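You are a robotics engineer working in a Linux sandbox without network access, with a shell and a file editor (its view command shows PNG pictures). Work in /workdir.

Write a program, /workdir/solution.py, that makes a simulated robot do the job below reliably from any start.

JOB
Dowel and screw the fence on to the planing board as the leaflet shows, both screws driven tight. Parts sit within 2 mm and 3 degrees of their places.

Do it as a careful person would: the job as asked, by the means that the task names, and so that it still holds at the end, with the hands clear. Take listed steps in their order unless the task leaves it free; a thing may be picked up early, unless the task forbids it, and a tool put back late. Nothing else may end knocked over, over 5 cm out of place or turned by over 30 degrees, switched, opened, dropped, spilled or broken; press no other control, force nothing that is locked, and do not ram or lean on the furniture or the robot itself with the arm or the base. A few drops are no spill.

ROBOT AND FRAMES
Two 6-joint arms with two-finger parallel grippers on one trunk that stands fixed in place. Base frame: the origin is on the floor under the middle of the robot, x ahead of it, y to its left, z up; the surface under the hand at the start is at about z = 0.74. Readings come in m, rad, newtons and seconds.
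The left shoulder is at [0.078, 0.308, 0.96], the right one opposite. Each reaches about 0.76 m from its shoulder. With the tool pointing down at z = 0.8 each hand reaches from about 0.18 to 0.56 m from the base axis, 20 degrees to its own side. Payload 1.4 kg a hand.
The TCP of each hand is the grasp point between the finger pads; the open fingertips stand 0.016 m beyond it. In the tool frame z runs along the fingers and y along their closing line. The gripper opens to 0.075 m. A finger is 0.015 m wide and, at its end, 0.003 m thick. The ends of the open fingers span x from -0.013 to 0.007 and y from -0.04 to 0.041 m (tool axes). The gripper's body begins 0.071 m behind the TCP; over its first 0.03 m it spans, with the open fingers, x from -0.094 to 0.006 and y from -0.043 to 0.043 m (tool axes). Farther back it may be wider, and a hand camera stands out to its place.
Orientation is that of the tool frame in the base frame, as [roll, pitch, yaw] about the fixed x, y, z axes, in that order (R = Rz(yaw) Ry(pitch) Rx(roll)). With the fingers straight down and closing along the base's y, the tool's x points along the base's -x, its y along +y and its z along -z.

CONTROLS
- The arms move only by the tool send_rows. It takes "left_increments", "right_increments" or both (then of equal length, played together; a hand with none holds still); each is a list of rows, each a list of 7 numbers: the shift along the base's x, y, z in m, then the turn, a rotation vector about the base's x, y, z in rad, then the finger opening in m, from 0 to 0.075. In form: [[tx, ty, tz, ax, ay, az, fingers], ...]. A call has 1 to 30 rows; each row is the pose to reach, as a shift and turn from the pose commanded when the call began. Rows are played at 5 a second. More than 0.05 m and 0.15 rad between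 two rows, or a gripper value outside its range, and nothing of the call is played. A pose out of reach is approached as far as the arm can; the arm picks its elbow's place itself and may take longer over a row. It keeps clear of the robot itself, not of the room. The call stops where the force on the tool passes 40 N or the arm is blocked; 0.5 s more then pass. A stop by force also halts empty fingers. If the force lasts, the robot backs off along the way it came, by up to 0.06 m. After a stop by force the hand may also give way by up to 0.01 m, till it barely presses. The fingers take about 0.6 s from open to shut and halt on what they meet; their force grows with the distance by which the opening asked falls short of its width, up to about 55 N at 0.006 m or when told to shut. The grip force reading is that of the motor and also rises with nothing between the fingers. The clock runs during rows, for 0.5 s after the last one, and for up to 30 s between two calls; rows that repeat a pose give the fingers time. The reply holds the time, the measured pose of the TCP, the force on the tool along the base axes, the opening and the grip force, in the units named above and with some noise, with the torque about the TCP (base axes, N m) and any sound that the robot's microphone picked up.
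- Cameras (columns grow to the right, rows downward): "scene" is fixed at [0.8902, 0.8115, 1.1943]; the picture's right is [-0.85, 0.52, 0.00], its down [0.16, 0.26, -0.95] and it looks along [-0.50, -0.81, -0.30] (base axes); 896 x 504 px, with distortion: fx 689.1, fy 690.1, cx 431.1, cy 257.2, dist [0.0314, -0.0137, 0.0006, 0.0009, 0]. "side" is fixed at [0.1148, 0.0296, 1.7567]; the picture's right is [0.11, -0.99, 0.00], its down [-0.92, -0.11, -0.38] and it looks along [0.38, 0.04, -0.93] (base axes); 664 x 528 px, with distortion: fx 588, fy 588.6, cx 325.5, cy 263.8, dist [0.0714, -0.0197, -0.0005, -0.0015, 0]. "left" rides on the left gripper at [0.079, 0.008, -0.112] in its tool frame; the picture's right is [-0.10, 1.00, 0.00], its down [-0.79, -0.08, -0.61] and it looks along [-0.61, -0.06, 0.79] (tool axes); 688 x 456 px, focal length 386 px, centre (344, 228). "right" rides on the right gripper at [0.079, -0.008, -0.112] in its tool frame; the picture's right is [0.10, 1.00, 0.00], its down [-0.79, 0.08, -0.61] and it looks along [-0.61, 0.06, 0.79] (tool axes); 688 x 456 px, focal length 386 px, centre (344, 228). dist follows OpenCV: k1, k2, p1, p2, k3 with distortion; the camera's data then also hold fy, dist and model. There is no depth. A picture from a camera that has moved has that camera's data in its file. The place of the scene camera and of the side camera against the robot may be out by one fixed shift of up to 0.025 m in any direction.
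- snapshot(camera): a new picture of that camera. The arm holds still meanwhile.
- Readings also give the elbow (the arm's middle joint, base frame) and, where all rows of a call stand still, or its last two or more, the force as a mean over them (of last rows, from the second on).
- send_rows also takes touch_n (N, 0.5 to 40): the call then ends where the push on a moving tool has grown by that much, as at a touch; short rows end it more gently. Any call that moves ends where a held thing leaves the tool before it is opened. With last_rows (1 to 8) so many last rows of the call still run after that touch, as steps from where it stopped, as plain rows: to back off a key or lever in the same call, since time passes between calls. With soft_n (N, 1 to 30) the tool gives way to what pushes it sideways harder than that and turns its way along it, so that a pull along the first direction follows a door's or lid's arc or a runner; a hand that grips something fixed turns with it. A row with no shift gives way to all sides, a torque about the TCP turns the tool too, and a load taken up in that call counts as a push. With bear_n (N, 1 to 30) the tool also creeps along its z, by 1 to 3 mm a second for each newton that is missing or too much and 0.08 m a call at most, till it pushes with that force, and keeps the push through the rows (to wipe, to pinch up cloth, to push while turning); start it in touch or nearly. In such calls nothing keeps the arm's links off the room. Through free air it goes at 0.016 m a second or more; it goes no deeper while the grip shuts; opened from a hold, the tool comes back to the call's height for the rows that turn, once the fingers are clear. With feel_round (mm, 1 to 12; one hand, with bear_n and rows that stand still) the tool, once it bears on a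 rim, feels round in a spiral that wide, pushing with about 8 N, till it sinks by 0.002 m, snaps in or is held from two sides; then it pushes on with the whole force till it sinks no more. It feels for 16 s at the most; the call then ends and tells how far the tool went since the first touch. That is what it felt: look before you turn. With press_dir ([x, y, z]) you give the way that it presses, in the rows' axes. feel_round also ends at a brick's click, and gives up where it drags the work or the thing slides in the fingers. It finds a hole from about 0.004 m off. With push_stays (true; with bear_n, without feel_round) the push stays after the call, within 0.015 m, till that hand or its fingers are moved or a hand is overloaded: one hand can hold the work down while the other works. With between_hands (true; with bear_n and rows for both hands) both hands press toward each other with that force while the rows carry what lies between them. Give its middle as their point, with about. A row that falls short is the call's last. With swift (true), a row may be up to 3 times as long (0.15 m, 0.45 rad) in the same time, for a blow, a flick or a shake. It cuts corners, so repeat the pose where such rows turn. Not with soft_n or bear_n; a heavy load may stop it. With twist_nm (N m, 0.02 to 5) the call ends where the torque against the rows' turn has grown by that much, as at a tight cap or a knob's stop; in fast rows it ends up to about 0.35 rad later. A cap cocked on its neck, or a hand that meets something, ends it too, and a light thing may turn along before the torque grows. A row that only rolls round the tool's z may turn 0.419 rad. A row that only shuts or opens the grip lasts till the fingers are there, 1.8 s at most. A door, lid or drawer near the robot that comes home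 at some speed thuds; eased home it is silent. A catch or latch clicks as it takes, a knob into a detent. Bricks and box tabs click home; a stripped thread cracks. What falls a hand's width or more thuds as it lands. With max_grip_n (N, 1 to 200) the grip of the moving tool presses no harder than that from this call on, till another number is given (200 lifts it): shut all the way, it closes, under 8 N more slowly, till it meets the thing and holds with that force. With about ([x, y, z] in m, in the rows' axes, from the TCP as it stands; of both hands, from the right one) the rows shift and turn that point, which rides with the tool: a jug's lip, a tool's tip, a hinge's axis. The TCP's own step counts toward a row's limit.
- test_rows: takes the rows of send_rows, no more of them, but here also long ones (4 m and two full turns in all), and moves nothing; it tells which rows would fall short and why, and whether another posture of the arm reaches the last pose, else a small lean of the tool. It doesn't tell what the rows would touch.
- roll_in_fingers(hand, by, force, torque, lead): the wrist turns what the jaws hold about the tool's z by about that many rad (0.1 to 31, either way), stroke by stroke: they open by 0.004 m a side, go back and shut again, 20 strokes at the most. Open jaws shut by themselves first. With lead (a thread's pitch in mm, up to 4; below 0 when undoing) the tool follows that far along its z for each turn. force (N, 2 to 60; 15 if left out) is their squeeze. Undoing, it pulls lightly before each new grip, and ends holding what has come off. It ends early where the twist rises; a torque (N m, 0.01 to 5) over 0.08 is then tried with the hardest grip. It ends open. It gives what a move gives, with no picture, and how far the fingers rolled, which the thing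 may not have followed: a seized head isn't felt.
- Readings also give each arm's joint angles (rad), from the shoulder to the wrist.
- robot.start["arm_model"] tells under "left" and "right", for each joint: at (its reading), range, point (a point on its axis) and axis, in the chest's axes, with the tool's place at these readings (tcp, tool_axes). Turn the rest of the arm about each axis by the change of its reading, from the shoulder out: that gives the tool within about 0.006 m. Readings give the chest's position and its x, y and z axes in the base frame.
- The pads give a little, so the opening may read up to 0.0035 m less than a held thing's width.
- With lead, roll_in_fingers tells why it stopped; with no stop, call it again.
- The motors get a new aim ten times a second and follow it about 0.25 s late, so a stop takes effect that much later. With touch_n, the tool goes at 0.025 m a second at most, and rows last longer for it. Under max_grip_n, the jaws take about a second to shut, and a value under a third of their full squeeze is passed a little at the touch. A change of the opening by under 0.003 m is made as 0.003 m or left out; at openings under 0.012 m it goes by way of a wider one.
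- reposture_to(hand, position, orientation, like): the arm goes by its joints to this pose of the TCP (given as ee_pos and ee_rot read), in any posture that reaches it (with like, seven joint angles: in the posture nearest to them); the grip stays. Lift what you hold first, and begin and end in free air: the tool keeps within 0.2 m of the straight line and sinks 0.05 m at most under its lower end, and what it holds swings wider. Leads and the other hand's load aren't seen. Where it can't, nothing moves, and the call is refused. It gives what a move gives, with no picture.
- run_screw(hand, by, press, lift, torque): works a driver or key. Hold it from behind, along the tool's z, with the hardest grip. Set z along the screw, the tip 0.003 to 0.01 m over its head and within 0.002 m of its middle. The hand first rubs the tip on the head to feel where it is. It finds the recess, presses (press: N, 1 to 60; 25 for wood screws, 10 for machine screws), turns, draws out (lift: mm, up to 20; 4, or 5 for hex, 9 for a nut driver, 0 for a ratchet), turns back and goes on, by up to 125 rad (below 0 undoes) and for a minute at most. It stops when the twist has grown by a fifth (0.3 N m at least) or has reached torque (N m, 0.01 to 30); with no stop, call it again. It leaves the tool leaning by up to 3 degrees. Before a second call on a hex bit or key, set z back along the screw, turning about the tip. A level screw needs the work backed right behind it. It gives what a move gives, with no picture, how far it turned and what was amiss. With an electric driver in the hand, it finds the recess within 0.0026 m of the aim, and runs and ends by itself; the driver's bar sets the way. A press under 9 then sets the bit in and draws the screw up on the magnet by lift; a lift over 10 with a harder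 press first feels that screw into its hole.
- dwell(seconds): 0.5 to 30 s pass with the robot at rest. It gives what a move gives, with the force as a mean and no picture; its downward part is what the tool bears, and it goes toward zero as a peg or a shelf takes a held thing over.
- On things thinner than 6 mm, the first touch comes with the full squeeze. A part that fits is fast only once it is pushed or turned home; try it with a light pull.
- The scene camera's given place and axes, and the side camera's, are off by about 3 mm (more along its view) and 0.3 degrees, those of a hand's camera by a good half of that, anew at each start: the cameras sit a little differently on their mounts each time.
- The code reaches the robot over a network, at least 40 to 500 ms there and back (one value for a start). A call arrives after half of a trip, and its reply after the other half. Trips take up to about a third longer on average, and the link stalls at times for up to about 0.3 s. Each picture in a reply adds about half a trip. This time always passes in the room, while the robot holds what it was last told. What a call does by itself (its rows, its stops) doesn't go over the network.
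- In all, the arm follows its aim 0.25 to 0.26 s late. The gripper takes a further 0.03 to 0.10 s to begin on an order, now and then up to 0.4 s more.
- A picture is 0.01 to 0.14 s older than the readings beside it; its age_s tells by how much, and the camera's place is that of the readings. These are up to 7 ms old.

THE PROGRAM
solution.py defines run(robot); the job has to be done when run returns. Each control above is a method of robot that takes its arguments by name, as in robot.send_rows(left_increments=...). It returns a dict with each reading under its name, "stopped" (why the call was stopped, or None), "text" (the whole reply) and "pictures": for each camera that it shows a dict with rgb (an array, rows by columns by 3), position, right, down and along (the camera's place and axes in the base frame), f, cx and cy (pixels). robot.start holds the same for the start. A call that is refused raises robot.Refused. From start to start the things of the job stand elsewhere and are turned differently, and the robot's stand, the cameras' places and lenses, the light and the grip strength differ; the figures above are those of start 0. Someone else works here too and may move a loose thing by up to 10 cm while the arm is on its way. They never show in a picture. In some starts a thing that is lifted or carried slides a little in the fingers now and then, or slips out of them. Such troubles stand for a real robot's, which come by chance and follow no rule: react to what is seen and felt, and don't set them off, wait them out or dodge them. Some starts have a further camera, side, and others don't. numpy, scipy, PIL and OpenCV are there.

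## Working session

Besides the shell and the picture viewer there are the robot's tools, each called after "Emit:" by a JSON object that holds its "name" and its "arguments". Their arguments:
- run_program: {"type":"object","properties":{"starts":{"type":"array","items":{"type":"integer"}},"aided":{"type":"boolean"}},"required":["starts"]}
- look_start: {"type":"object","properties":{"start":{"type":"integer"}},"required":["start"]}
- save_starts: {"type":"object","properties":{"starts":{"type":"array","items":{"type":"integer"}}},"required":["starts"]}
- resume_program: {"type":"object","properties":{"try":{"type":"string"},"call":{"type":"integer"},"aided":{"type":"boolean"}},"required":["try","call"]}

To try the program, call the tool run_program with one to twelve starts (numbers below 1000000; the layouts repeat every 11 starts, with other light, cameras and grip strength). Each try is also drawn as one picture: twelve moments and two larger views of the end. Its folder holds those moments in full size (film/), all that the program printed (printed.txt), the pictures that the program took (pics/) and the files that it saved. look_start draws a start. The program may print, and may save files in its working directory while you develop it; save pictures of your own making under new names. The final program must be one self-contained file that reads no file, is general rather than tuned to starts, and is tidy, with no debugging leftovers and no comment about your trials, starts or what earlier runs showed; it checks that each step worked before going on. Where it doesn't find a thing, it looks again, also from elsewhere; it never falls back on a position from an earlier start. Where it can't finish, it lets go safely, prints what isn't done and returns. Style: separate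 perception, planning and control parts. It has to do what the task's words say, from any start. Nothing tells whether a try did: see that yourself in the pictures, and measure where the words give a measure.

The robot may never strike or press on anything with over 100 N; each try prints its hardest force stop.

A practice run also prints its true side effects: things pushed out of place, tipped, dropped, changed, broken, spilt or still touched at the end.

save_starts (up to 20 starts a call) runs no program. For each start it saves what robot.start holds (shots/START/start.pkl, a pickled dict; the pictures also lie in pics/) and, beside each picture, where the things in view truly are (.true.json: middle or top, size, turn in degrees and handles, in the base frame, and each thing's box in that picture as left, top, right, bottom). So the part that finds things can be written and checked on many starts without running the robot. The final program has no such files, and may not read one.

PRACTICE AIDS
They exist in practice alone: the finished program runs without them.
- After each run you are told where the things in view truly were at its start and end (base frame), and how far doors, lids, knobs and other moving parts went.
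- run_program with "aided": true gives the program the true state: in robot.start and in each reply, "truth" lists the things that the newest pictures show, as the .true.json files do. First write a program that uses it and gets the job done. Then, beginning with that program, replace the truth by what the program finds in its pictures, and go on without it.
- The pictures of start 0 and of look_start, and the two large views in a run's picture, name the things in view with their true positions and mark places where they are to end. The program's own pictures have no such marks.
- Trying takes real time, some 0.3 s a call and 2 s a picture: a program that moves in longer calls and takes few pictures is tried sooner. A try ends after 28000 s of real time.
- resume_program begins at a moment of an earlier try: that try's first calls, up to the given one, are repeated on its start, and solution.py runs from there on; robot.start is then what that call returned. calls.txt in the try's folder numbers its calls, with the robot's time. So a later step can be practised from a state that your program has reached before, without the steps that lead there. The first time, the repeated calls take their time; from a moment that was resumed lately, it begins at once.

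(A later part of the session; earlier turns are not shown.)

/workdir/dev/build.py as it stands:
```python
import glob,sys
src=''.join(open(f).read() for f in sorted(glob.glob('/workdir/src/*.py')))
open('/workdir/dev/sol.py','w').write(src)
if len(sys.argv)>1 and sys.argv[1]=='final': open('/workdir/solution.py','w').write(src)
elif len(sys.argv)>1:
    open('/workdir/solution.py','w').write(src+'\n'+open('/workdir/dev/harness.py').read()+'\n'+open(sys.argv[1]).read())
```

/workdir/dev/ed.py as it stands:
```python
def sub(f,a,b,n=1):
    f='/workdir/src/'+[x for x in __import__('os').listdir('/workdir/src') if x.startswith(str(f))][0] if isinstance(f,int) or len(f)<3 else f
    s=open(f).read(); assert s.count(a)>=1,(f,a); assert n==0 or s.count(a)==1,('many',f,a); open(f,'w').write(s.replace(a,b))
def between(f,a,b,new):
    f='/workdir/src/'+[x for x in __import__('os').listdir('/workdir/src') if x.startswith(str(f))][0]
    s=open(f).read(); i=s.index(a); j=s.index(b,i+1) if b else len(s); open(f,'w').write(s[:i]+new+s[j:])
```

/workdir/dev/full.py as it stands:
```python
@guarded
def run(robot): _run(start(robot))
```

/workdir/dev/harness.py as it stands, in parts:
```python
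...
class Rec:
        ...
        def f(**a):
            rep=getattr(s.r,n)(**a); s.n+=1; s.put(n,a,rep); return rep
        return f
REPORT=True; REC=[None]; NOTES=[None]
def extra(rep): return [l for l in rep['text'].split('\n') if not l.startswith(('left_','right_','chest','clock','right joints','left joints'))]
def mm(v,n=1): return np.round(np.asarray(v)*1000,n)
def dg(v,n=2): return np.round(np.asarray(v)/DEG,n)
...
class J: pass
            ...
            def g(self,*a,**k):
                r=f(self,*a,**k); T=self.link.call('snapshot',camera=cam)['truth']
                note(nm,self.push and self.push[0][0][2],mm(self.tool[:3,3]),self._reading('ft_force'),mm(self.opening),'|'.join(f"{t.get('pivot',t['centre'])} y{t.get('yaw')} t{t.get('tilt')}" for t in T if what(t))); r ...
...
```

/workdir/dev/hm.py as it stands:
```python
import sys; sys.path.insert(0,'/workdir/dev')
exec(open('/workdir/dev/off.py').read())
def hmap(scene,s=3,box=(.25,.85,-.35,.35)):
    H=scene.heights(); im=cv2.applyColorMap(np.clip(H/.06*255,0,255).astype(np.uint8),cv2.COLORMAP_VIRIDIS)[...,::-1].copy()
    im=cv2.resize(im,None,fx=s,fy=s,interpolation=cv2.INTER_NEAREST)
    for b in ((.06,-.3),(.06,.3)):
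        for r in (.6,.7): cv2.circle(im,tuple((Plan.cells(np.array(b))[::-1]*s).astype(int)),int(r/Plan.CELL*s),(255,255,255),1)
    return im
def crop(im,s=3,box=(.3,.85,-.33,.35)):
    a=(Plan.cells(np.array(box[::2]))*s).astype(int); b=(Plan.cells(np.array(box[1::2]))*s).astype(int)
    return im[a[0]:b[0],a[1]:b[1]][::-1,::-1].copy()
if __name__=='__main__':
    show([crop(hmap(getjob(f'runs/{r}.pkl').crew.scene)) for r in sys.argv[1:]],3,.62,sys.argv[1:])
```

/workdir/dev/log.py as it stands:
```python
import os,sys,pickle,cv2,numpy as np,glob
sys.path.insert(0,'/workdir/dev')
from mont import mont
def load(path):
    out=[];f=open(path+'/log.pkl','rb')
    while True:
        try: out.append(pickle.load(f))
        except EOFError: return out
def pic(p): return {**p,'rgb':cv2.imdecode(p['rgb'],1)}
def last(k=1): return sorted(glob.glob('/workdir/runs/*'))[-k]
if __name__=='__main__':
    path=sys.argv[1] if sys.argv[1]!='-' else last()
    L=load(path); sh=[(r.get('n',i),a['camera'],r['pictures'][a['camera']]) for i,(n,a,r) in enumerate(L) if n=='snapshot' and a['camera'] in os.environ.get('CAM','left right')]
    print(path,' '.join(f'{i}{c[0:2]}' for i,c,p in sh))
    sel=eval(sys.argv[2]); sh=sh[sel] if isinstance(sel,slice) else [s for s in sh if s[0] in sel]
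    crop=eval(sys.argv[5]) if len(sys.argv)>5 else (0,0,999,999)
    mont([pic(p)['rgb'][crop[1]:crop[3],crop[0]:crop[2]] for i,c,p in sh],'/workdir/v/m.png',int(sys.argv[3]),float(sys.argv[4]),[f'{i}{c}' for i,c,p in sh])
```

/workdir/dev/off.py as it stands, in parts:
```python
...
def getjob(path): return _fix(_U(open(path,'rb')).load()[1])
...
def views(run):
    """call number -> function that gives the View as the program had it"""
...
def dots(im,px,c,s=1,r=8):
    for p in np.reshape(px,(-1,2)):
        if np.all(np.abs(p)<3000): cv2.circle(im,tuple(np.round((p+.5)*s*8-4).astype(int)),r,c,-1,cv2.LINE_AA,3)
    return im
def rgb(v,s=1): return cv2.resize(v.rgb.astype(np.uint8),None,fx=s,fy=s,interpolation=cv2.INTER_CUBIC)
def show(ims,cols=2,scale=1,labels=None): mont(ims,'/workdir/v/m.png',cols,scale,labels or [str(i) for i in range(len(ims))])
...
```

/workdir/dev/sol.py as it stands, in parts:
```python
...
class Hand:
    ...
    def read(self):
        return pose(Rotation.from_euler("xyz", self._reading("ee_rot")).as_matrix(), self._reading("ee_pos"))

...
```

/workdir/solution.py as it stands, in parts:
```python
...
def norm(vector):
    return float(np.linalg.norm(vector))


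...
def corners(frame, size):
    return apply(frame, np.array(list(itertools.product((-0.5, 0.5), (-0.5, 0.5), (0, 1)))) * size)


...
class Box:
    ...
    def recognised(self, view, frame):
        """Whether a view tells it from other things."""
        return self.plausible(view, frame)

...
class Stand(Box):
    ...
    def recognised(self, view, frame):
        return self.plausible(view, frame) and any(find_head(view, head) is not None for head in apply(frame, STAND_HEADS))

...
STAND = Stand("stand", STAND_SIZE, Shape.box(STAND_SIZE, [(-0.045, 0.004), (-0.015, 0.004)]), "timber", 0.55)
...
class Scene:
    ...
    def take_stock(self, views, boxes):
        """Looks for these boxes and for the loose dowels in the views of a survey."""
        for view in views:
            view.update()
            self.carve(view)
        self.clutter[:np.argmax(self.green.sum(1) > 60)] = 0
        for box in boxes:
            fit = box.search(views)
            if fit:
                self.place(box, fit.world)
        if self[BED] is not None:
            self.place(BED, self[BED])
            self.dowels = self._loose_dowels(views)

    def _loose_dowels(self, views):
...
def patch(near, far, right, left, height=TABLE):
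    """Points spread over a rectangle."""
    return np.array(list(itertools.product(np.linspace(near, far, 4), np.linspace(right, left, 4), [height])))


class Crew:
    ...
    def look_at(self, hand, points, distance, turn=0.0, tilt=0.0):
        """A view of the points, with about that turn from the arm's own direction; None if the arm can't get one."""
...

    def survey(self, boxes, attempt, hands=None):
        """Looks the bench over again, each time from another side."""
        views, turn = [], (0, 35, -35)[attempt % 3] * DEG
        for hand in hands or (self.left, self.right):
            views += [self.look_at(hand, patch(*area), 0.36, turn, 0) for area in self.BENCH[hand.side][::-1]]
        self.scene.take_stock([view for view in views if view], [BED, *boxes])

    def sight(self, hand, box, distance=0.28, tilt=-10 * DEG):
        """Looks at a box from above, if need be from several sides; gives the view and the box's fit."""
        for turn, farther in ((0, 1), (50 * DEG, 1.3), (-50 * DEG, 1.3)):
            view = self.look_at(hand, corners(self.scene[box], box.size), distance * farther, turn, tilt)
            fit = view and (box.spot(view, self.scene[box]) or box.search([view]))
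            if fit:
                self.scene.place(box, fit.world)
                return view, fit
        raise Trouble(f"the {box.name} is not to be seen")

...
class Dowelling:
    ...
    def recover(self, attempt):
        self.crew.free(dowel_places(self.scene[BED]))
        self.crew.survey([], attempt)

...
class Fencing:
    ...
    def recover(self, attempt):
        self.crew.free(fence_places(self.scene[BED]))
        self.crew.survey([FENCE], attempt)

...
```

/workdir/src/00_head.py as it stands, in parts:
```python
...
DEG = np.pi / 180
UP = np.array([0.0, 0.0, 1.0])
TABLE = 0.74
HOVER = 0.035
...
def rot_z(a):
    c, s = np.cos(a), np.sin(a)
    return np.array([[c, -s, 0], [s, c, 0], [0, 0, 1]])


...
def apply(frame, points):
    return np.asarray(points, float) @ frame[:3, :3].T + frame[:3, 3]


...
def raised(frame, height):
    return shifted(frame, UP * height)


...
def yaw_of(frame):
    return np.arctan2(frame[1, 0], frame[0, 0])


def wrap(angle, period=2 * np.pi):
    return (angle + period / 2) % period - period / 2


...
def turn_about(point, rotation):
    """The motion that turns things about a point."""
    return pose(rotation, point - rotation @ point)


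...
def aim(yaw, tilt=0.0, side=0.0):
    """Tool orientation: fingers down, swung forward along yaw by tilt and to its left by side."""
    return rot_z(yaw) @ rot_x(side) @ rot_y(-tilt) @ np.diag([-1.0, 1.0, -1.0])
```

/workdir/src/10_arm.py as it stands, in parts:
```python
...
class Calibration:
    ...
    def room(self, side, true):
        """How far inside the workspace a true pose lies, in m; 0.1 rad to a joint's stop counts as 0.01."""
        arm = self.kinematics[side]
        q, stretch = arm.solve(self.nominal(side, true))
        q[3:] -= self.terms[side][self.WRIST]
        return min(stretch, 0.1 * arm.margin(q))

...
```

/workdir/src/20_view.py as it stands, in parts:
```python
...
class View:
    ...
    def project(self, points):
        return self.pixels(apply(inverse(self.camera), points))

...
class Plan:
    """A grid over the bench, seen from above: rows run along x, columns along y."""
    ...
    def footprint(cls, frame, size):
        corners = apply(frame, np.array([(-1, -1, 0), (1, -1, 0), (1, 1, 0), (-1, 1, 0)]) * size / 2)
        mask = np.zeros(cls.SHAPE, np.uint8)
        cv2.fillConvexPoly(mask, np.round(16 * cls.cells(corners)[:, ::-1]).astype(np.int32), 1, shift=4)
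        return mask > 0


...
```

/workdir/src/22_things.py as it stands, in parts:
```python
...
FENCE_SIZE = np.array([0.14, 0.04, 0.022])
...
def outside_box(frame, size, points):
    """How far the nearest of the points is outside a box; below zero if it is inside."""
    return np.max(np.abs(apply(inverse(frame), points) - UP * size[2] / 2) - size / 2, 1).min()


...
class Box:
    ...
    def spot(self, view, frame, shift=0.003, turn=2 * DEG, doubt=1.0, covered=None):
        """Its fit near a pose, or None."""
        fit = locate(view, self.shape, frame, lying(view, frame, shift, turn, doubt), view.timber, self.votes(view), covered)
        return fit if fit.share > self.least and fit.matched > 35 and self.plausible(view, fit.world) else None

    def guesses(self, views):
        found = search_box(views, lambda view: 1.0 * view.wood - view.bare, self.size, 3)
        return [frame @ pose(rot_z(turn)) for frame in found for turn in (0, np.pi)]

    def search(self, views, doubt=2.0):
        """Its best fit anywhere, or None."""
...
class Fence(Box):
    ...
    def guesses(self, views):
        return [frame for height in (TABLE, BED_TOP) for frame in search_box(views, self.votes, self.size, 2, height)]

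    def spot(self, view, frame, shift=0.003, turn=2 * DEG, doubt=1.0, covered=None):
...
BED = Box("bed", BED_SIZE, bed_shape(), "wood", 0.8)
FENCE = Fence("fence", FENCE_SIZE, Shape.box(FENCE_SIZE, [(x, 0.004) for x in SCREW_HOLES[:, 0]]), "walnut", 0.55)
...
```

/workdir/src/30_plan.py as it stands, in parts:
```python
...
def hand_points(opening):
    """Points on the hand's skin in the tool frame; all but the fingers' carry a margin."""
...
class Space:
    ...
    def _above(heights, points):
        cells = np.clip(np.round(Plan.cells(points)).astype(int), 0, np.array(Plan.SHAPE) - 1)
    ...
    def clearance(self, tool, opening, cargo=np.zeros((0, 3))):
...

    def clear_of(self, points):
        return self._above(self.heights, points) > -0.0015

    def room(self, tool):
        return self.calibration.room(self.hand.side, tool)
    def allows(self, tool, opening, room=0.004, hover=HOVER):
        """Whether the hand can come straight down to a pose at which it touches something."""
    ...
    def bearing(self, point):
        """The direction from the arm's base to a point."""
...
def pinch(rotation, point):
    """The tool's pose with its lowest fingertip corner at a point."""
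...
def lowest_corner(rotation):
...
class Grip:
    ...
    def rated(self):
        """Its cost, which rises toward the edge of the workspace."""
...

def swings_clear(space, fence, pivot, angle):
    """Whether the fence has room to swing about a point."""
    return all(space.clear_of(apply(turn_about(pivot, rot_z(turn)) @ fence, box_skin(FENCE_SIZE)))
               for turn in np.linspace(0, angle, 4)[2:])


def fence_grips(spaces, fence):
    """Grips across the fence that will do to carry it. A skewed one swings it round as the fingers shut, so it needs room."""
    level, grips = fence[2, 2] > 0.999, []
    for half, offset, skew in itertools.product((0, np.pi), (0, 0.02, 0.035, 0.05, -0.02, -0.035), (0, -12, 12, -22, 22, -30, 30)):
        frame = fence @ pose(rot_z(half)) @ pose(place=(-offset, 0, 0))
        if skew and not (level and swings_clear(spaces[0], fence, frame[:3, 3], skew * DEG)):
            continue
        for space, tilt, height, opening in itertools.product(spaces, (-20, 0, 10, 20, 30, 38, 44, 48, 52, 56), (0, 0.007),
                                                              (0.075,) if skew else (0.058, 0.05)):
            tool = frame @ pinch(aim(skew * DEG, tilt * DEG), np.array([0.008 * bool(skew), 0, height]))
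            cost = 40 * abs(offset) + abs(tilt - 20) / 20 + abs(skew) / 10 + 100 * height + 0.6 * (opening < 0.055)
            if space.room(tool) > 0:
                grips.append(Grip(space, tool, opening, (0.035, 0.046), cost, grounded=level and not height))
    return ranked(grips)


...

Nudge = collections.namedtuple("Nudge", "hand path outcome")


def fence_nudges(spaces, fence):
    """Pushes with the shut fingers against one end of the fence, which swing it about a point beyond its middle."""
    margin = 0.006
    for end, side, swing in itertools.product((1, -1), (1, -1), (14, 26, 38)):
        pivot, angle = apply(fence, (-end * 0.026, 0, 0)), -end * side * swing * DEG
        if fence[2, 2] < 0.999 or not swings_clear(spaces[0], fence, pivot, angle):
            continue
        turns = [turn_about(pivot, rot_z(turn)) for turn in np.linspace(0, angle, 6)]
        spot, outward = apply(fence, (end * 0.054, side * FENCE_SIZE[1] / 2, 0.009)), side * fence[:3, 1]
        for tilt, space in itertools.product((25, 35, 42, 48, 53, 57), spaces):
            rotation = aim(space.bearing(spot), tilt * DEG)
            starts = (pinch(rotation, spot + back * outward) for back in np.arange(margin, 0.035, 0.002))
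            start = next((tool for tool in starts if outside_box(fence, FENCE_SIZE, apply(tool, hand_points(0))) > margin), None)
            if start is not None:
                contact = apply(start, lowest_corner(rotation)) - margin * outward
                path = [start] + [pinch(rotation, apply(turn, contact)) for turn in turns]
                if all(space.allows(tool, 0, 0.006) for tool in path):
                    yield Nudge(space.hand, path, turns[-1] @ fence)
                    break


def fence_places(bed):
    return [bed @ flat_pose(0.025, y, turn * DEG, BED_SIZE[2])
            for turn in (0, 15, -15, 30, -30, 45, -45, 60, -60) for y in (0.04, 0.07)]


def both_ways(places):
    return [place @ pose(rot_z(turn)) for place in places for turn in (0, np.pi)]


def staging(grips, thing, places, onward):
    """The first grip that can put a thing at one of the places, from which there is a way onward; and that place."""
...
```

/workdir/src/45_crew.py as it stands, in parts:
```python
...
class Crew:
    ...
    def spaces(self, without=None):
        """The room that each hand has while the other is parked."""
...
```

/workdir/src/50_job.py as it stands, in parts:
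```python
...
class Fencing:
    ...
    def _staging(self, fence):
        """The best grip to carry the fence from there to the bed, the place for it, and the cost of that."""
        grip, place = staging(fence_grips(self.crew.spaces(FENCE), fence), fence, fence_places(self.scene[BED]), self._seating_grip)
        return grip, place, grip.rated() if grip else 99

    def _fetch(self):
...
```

```bash
cd /workdir; python3 - <<'E'
exec(open('/workdir/dev/ed.py').read())
between(30,'def swings_clear(','def fence_grips(','''def swings_clear(space, fence, pivot, angle):
    """Whether the fence has room to swing about a point."""
    taken = (space.heights > fence[2, 3] - TABLE + 0.002) & ~Plan.footprint(fence, FENCE_SIZE + 0.01)
    return not any(taken[Plan.footprint(turn_about(pivot, rot_z(turn)) @ fence, FENCE_SIZE)].any()
                   for turn in np.linspace(0, angle, 4)[1:])


''')
sub(30,'''    def clear_of(self, points):
        return self._above(self.heights, points) > -0.0015

''','')
between(30,'def fence_nudges(','def fence_places(','''def fence_nudges(spaces, fence):
    """Pushes with the shut fingers against one end of the fence. It swings about a point beyond its middle, or about
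    its other end where something is in the way there."""
    for end, side, swing in itertools.product((1, -1), (1, -1), (14, 26, 38)):
        angle = -end * side * swing * DEG
        pivots = apply(fence, np.outer((0.026, 0.05, 0.07), (-end, 0, 0)))
        pivot = next((pivot for pivot in pivots if swings_clear(spaces[0], fence, pivot, angle)), None)
        if pivot is not None and fence[2, 2] > 0.999:
            turns = [turn_about(pivot, rot_z(turn)) for turn in np.linspace(0, angle, 6)]
            yield from itertools.islice(pushes(spaces, fence, np.array([end * 0.056, side * FENCE_SIZE[1] / 2, 0.01]), turns), 1)


def pushes(spaces, fence, spot, motions, margin=0.005):
    """The ways to push a spot on the fence's side along with these motions, the plainest first."""
    point, outward = apply(fence, spot), np.sign(spot[1]) * fence[:3, 1]
    leans = itertools.product((0, -15, 15, -30, 30), (25, 35, 42, 48, 53, 57), (0, -20, 20))
    for (turn, tilt, side), space in itertools.product(sorted(leans, key=lambda lean: np.abs(lean).sum()), spaces):
        rotation = aim(space.bearing(point) + turn * DEG, tilt * DEG, side * DEG)
        starts = (pinch(rotation, point + back * outward) for back in np.arange(margin, 0.035, 0.002))
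        start = next((tool for tool in starts if space.room(tool) < 0
                      or outside_box(fence, FENCE_SIZE, apply(tool, hand_points(0))) > margin), None)
        if start is not None:
            contact = apply(start, lowest_corner(rotation)) - margin * outward
            path = [start] + [pinch(rotation, apply(motion, contact)) for motion in motions]
            if all(space.allows(tool, 0, 0.006) for tool in path):
                yield Nudge(space.hand, path, motions[-1] @ fence)


''')
E
python3 dev/t8.py | grep -A2 -e '^12' -e ^17 -e ^20 -e ^24 -e '^19 \[\]'
```

```text
12 [('l', 0.2, np.float64(0.5), 0.0), ('r', 3.2, np.float64(4.2), 20.0)] 0.5 | fence False ('r', -50.0, 7.0, -0.0, 44.0, 0.058, np.float64(4.9)) 0.7 8 5.8
       right 57.0 19.0 [28. 42.] ('l', 0.0, -0.0, 0.0, 48.0, 0.058, np.float64(2.1))
       right 57.0 31.0 [28. 42.] ('r', -20.0, -0.0, -0.0, 44.0, 0.058, np.float64(3.3))
--
17 [('l', 0.2, np.float64(0.6), 0.0), ('l', 0.6, np.float64(1.1), 0.0)] 0.4 | fence False ('r', -8.0, -0.0, 150.0, 52.0, 0.075, np.float64(6.4)) 0.6 12 7.9
       right -89.0 -115.0 [-7. 44.] ('r', -0.0, -0.0, 180.0, 52.0, 0.058, np.float64(3.0))
       right -89.0 -127.0 [-7. 44.] ('r', -0.0, -0.0, 180.0, 44.0, 0.058, np.float64(3.0))
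--
20 [('l', 1.0, np.float64(2.0), 0.0), ('r', 2.1, np.float64(2.8), 0.0)] 0.4 | fence False None 0.6 3 2.2
       left -38.0 -52.0 [-14.  53.] None
       left -38.0 -64.0 [-14.  53.] None
--
24 [('l', 1.7, np.float64(2.6), 0.0), ('r', 0.2, np.float64(0.5), 0.0)] 0.5 | fence False None 0.5 1 0.8
       right 83.0 69.0 [ 3. 44.] ('r', -50.0, 7.0, -0.0, 44.0, 0.05, np.float64(7.0))
19 [] 0.0 | fence False None 0.6 3 2.3
       left -8.0 -46.0 [-13.  37.] ('l', 0.0, 0.0, -0.0, 20.0, 0.058, np.float64(0.7))
       left -8.0 -34.0 [-13.  37.] ('l', 0.0, 0.0, -0.0, 20.0, 0.058, np.float64(0.8))
```

```bash
cd /workdir; cat > dev/t9.py <<'E'
import sys; sys.path.insert(0,'/workdir/dev')
exec(open('/workdir/dev/hm.py').read().split("if __name__")[0])
ims=[]
for run in ('runs/050_start20','runs/050_start24'):
    job=getjob(run+'/findingtheparts.pkl'); crew=job.crew; S=crew.scene; S.dowels=[]; S.filled=[0,1]; fence=S[FENCE]; spaces=crew.spaces(FENCE)
    print(run,mm(fence[:2,3],0),dg(yaw_of(fence)))
    for end,side in itertools.product((1,-1),(1,-1)):
        spot=np.array([end*.056,side*.02,.01]); point=apply(fence,spot); outward=side*fence[:3,1]
        print(' end',end,'side',side,mm(point[:2],0),[[swings_clear(spaces[0],fence,apply(fence,(-end*p,0,0)),-end*side*s*DEG)*1 for p in (.026,.05,.07)] for s in (14,26,38)])
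        for travel in (-.008,0.02,.036):
          out=[]
          for sp in spaces:
            for turn,tilt,sd in itertools.product((0,-15,15,-30,30),(25,35,42,48,53,57,60),(0,-20,20)):
                T=pinch(aim(sp.bearing(point)+turn*DEG,tilt*DEG,sd*DEG),point-travel*outward)
                if sp.clearance(T,0)>-.0015: out.append((round(min(sp.room(T),sp.room(raised(T,HOVER)))*1000),round(sp.room(T)*1000),sp.hand.side[0],turn,tilt,sd))
          print('     ',travel,sorted(out)[::-1][:3])
    ims.append(crop(hmap(S),box=(.4,.95,-.25,.35)))
show(ims,2,1)
E
python3 dev/t9.py
```

```text
runs/050_start20 [778. 110.] -38.17
 end 1 side 1 [834.  91.] [[1, 0, 0], [0, 0, 0], [0, 0, 0]]
      -0.008 [(-89, -89, 'l', 30, 53, -20), (-89, -89, 'l', -15, 53, 20), (-90, -90, 'l', 15, 53, -20)]
      0.02 [(-78, -78, 'l', 15, 53, -20), (-78, -78, 'l', -30, 53, 20), (-79, -79, 'l', 30, 53, -20)]
      0.036 [(-72, -72, 'l', 15, 53, -20), (-72, -72, 'l', -30, 53, 20), (-74, -74, 'l', 30, 53, -20)]
 end 1 side -1 [810.  60.] [[1, 1, 1], [1, 1, 1], [1, 1, 1]]
      -0.008 [(-68, -68, 'l', -30, 53, 20), (-69, -69, 'l', 30, 53, -20), (-69, -69, 'l', 15, 53, -20)]
      0.02 [(-78, -78, 'l', 30, 53, -20), (-78, -78, 'l', -15, 53, 20), (-79, -79, 'l', -30, 53, 20)]
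      0.036 [(-84, -84, 'l', 30, 53, -20), (-84, -84, 'l', -15, 53, 20), (-86, -86, 'l', 15, 53, -20)]
 end -1 side 1 [746. 161.] [[1, 1, 1], [1, 0, 0], [1, 0, 0]]
      -0.008 [(12, 12, 'l', 30, 53, -20), (11, 11, 'l', 15, 53, -20), (1, 1, 'l', 0, 53, 0)]
      0.02 [(24, 24, 'l', 15, 53, -20), (23, 23, 'l', 30, 53, -20), (23, 23, 'l', -15, 53, 20)]
      0.036 [(31, 31, 'l', 15, 53, -20), (29, 29, 'l', 30, 53, -20), (29, 29, 'l', -15, 53, 20)]
 end -1 side -1 [722. 129.] [[1, 1, 1], [1, 1, 1], [1, 1, 1]]
      -0.008 [(35, 35, 'l', 30, 53, -20), (35, 35, 'l', 15, 53, -20), (35, 35, 'l', -15, 53, 20)]
      0.02 [(24, 24, 'l', 30, 53, -20), (24, 24, 'l', -15, 53, 20), (23, 23, 'l', 15, 53, -20)]
      0.036 [(18, 18, 'l', 30, 53, -20), (15, 15, 'l', 15, 53, -20), (7, 7, 'l', 0, 53, 20)]
runs/050_start24 [663. -38.] 83.16
 end 1 side 1 [650.  20.] [[0, 0, 0], [0, 0, 0], [0, 0, 0]]
      -0.008 [(78, 78, 'l', 15, 53, -20), (62, 62, 'l', 15, 48, -20), (61, 61, 'l', 15, 53, 0)]
      0.02 [(51, 51, 'l', 15, 53, -20), (51, 51, 'l', -30, 53, 20), (39, 39, 'l', -30, 48, 20)]
      0.036 [(36, 36, 'l', -30, 53, 20), (23, 24, 'l', -30, 48, 20), (20, 20, 'l', 15, 48, -20)]
 end 1 side -1 [690.  15.] [[0, 1, 1], [0, 1, 0], [0, 0, 0]]
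      -0.008 [(25, 25, 'l', -15, 53, 20), (25, 25, 'l', -30, 53, 20), (14, 14, 'l', 0, 53, 0)]
      0.02 [(52, 52, 'l', -30, 53, 20), (39, 39, 'l', -30, 48, 20), (36, 36, 'l', 15, 48, -20)]
      0.036 [(67, 67, 'l', 15, 53, -20), (51, 52, 'l', 15, 48, -20), (36, 37, 'l', 30, 42, -20)]
 end -1 side 1 [637. -92.] [[0, 0, 0], [0, 0, 0], [0, 0, 0]]
      -0.008 [(84, 85, 'r', 30, 42, -20), (84, 85, 'r', -30, 42, 20), (77, 78, 'r', 15, 42, -20)]
      0.02 [(59, 60, 'r', 30, 42, -20), (59, 60, 'r', -30, 42, 20), (53, 54, 'r', 15, 42, -20)]
      0.036 [(44, 45, 'r', 30, 42, -20), (44, 45, 'r', -30, 42, 20), (39, 40, 'r', 15, 42, -20)]
 end -1 side -1 [676. -96.] [[1, 1, 0], [0, 0, 0], [0, 0, 0]]
      -0.008 [(33, 34, 'r', -30, 42, 20), (27, 28, 'r', 15, 42, -20), (26, 28, 'r', -15, 42, 20)]
      0.02 [(59, 60, 'r', 30, 42, -20), (59, 60, 'r', -30, 42, 20), (52, 54, 'r', -15, 42, 20)]
      0.036 [(73, 74, 'r', 30, 42, -20), (73, 74, 'r', -30, 42, 20), (67, 68, 'r', -15, 42, 20)]
```

View /workdir/v/m.png

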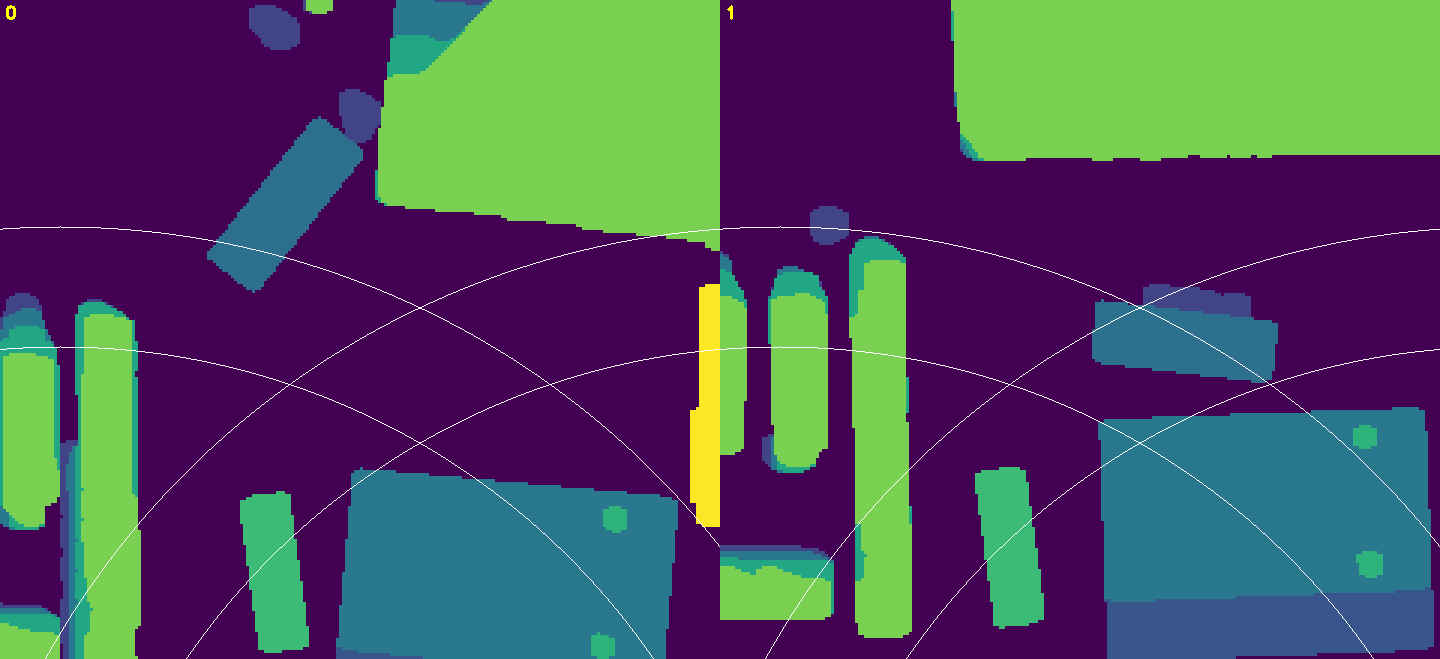

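```bash
cd /workdir; python3 - <<'E'
exec(open('/workdir/dev/ed.py').read())
sub(30,'''    taken = (space.heights > fence[2, 3] - TABLE + 0.002)''','''    taken = (space.heights > fence[2, 3] - TABLE + 0.013)''')
sub(30,'''np.array([end * 0.056, side''','''np.array([end * 0.06, side''')
sub(30,'''(25, 35, 42, 48, 53, 57), (0, -20, 20))''','''(25, 35, 42, 48, 52, 55), (0, -15, 15, -28, 28))''')
sub(30,'''Nudge = collections.namedtuple(''','''def awkwardness(spaces, fence):
    """How far the fence is from pointing at one of the arms, in rad."""
    return min(abs(wrap(yaw_of(fence) - space.bearing(fence[:3, 3]), np.pi)) for space in spaces)


Nudge = collections.namedtuple(''')
sub(50,'''        grip, place = staging(fence_grips(self.crew.spaces(FENCE), fence), fence, fence_places(self.scene[BED]), self._seating_grip)
        return grip, place, grip.rated() if grip else 99
''','''        spaces = self.crew.spaces(FENCE)
        grip, place = staging(fence_grips(spaces, fence), fence, fence_places(self.scene[BED]), self._seating_grip)
        return grip, place, grip.rated() if grip else 20 + 7 * awkwardness(spaces, fence)
''')
E
python3 dev/t8.py | grep -A2 -e '^12' -e ^17 -e ^20 -e ^24 -e '^19 \[\]'
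```

```text
12 [('l', 0.2, np.float64(0.5), 0.0), ('r', 3.2, np.float64(4.2), 20.0)] 0.5 | fence False ('r', -50.0, 7.0, -0.0, 44.0, 0.058, np.float64(4.9)) 0.7 7 6.1
       right 57.0 19.0 [27. 42.] ('l', 0.0, -0.0, 0.0, 48.0, 0.058, np.float64(2.1))
       right 57.0 31.0 [27. 42.] ('r', -20.0, -0.0, -0.0, 44.0, 0.058, np.float64(3.3))
--
17 [('l', 0.2, np.float64(0.6), 0.0), ('l', 0.6, np.float64(1.1), 0.0)] 0.5 | fence False ('r', -8.0, -0.0, 150.0, 52.0, 0.075, np.float64(6.4)) 0.7 12 8.7
       right -89.0 -115.0 [38. 46.] ('r', -0.0, -0.0, 180.0, 52.0, 0.058, np.float64(3.0))
       right -89.0 -127.0 [38. 46.] ('r', -0.0, -0.0, 180.0, 44.0, 0.058, np.float64(3.0))
--
20 [('l', 1.0, np.float64(2.0), 0.0), ('r', 2.1, np.float64(2.8), 0.0)] 0.5 | fence False None 0.7 6 4.5
       left -38.0 -12.0 [-11.  55.] ('l', -50.0, -0.0, -0.0, 52.0, 0.058, np.float64(5.7))
       left -38.0 -24.0 [-11.  55.] ('l', -50.0, -0.0, -0.0, 52.0, 0.058, np.float64(6.3))
--
24 [('l', 1.7, np.float64(2.6), 0.0), ('r', 0.2, np.float64(0.5), 0.0)] 0.5 | fence False None 0.7 7 5.2
       left 83.0 45.0 [-10.  52.] ('r', -50.0, -0.0, -0.0, 38.0, 0.058, np.float64(4.1))
       right 83.0 121.0 [20. 42.] ('l', 50.0, -0.0, 180.0, 52.0, 0.058, np.float64(4.8))
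19 [] 0.0 | fence False None 0.7 3 2.8
       left -8.0 -46.0 [-13.  38.] ('l', 0.0, 0.0, -0.0, 20.0, 0.058, np.float64(0.7))
       left -8.0 -34.0 [-13.  38.] ('l', 0.0, 0.0, -0.0, 20.0, 0.058, np.float64(0.8))
```

```bash
cd /workdir; cat > dev/t10.py <<'E'
import sys; sys.path.insert(0,'/workdir/dev')
exec(open('/workdir/dev/off.py').read())
run='runs/050_start18'; V=views(run); ims=[]
for a,b in ((487,496),(497,506),(507,516),(517,526)):
    vs=[V[k]() for k in V if a<=k<=b]; t=time.time()
    G=FENCE.guesses(vs); f=FENCE.search(vs)
    print(len(vs),[(*mm(g[:3,3],0).tolist(),float(dg(yaw_of(g),0))) for g in G],f and (f.matched,f.expected,mm(apply(f.world,UP*.011),0),dg(Rotation.from_matrix(f.world[:3,:3]).as_euler('xyz'),0)),round(time.time()-t,1))
    for v in vs: ims.append(dots(rgb(v),v.project(apply(f.world,FENCE.shape.points)),(255,0,0)) if f else rgb(v))
show(ims,4,.54)
E
python3 dev/t10.py
```

```text
4 [(580.0, 30.0, 740.0, 26.0), (745.0, -330.0, 740.0, -2.0), (565.0, 25.0, 764.0, -14.0), (715.0, -305.0, 764.0, -18.0)] None 3.7
4 [(580.0, 25.0, 740.0, 22.0), (155.0, 450.0, 740.0, -90.0), (570.0, 30.0, 764.0, 34.0), (175.0, 390.0, 764.0, -90.0)] (136, 148, array([579.,  29., 773.]), array([ 4., 18., 16.])) 3.0
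4 [(575.0, 25.0, 740.0, 22.0), (765.0, -350.0, 740.0, -62.0), (715.0, -315.0, 764.0, -22.0), (565.0, 35.0, 764.0, 42.0)] (133, 148, array([576.,  29., 770.]), array([ 4., 19., 16.])) 3.3
4 [(580.0, 30.0, 740.0, 30.0), (755.0, -315.0, 740.0, -14.0), (565.0, 30.0, 764.0, -6.0), (720.0, -305.0, 764.0, -14.0)] None 3.4
```

View /workdir/v/m.png

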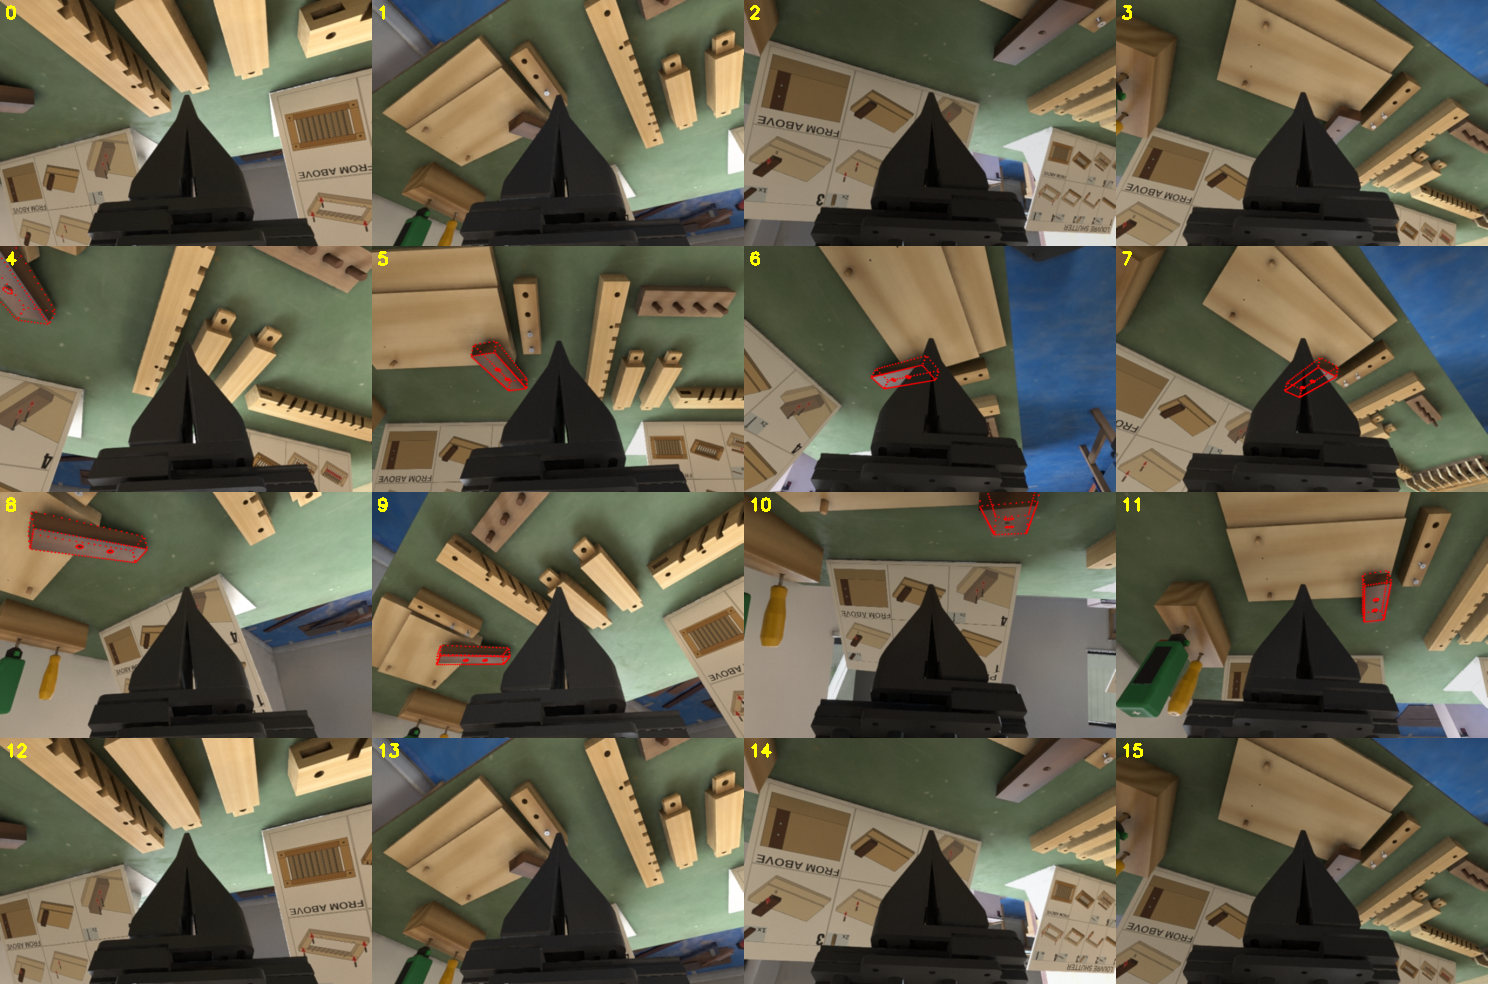

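```bash
cd /workdir; python3 - <<'E'
exec(open('/workdir/dev/ed.py').read())
sub(24,'''        """Looks for these boxes and for the loose dowels in the views of a survey."""''','''        """Looks for these boxes and for the loose dowels in the views of a survey. Gives the boxes that it didn't find."""''')
sub(24,'''        for box in boxes:
            fit = box.search(views)
            if fit:
                self.place(box, fit.world)
        if self[BED] is not None:
            self.place(BED, self[BED])
            self.dowels = self._loose_dowels(views)
''','''        fits = {box: box.search(views) for box in boxes}
        for box, fit in fits.items():
            if fit:
                self.place(box, fit.world)
        if self[BED] is not None:
            self.place(BED, self[BED])
            self.dowels = self._loose_dowels(views)
        return [box for box, fit in fits.items() if not fit]
''')
between(45,'    def survey(self','    def sight(self','''    def survey(self, boxes, attempt, hands=None):
        """Looks the bench over again, each time from another side, and closer at what might be a missing box."""
        hands, turn = hands or (self.left, self.right), (0, 35, -35, 65, -65)[attempt % 5] * DEG
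        views = [self.look_at(hand, patch(*area), 0.36, turn, 0) for hand in hands for area in self.BENCH[hand.side][::-1]]
        views = [view for view in views if view]
        for box in self.scene.take_stock(views, [BED, *boxes]):
            likely = [frame for frame in box.guesses(views) if any(box.recognised(view, frame) for view in views)]
            for frame in [frame for frame in likely if 0.3 < frame[0, 3] < 0.82][:2]:
                hand = min(hands, key=lambda hand: norm(frame[:3, 3] - hand.arm.base))
                view = self.look_at(hand, corners(frame, box.size), 0.3, turn, -10 * DEG)
                fit = view and box.search([view])
                if fit:
                    self.scene.place(box, fit.world)
                    break

''')
sub(50,"self.crew.survey([], attempt)","self.crew.survey([FENCE, STAND], attempt)")
sub(50,"self.crew.survey([FENCE], attempt)","self.crew.survey([FENCE, STAND], attempt)")
E
sed -i 's/^REPORT=True/REPORT=False/' dev/harness.py; python3 dev/build.py dev/full.py; python3 -c "import ast;ast.parse(open('/workdir/solution.py').read())"
```

```text
(no output)
```

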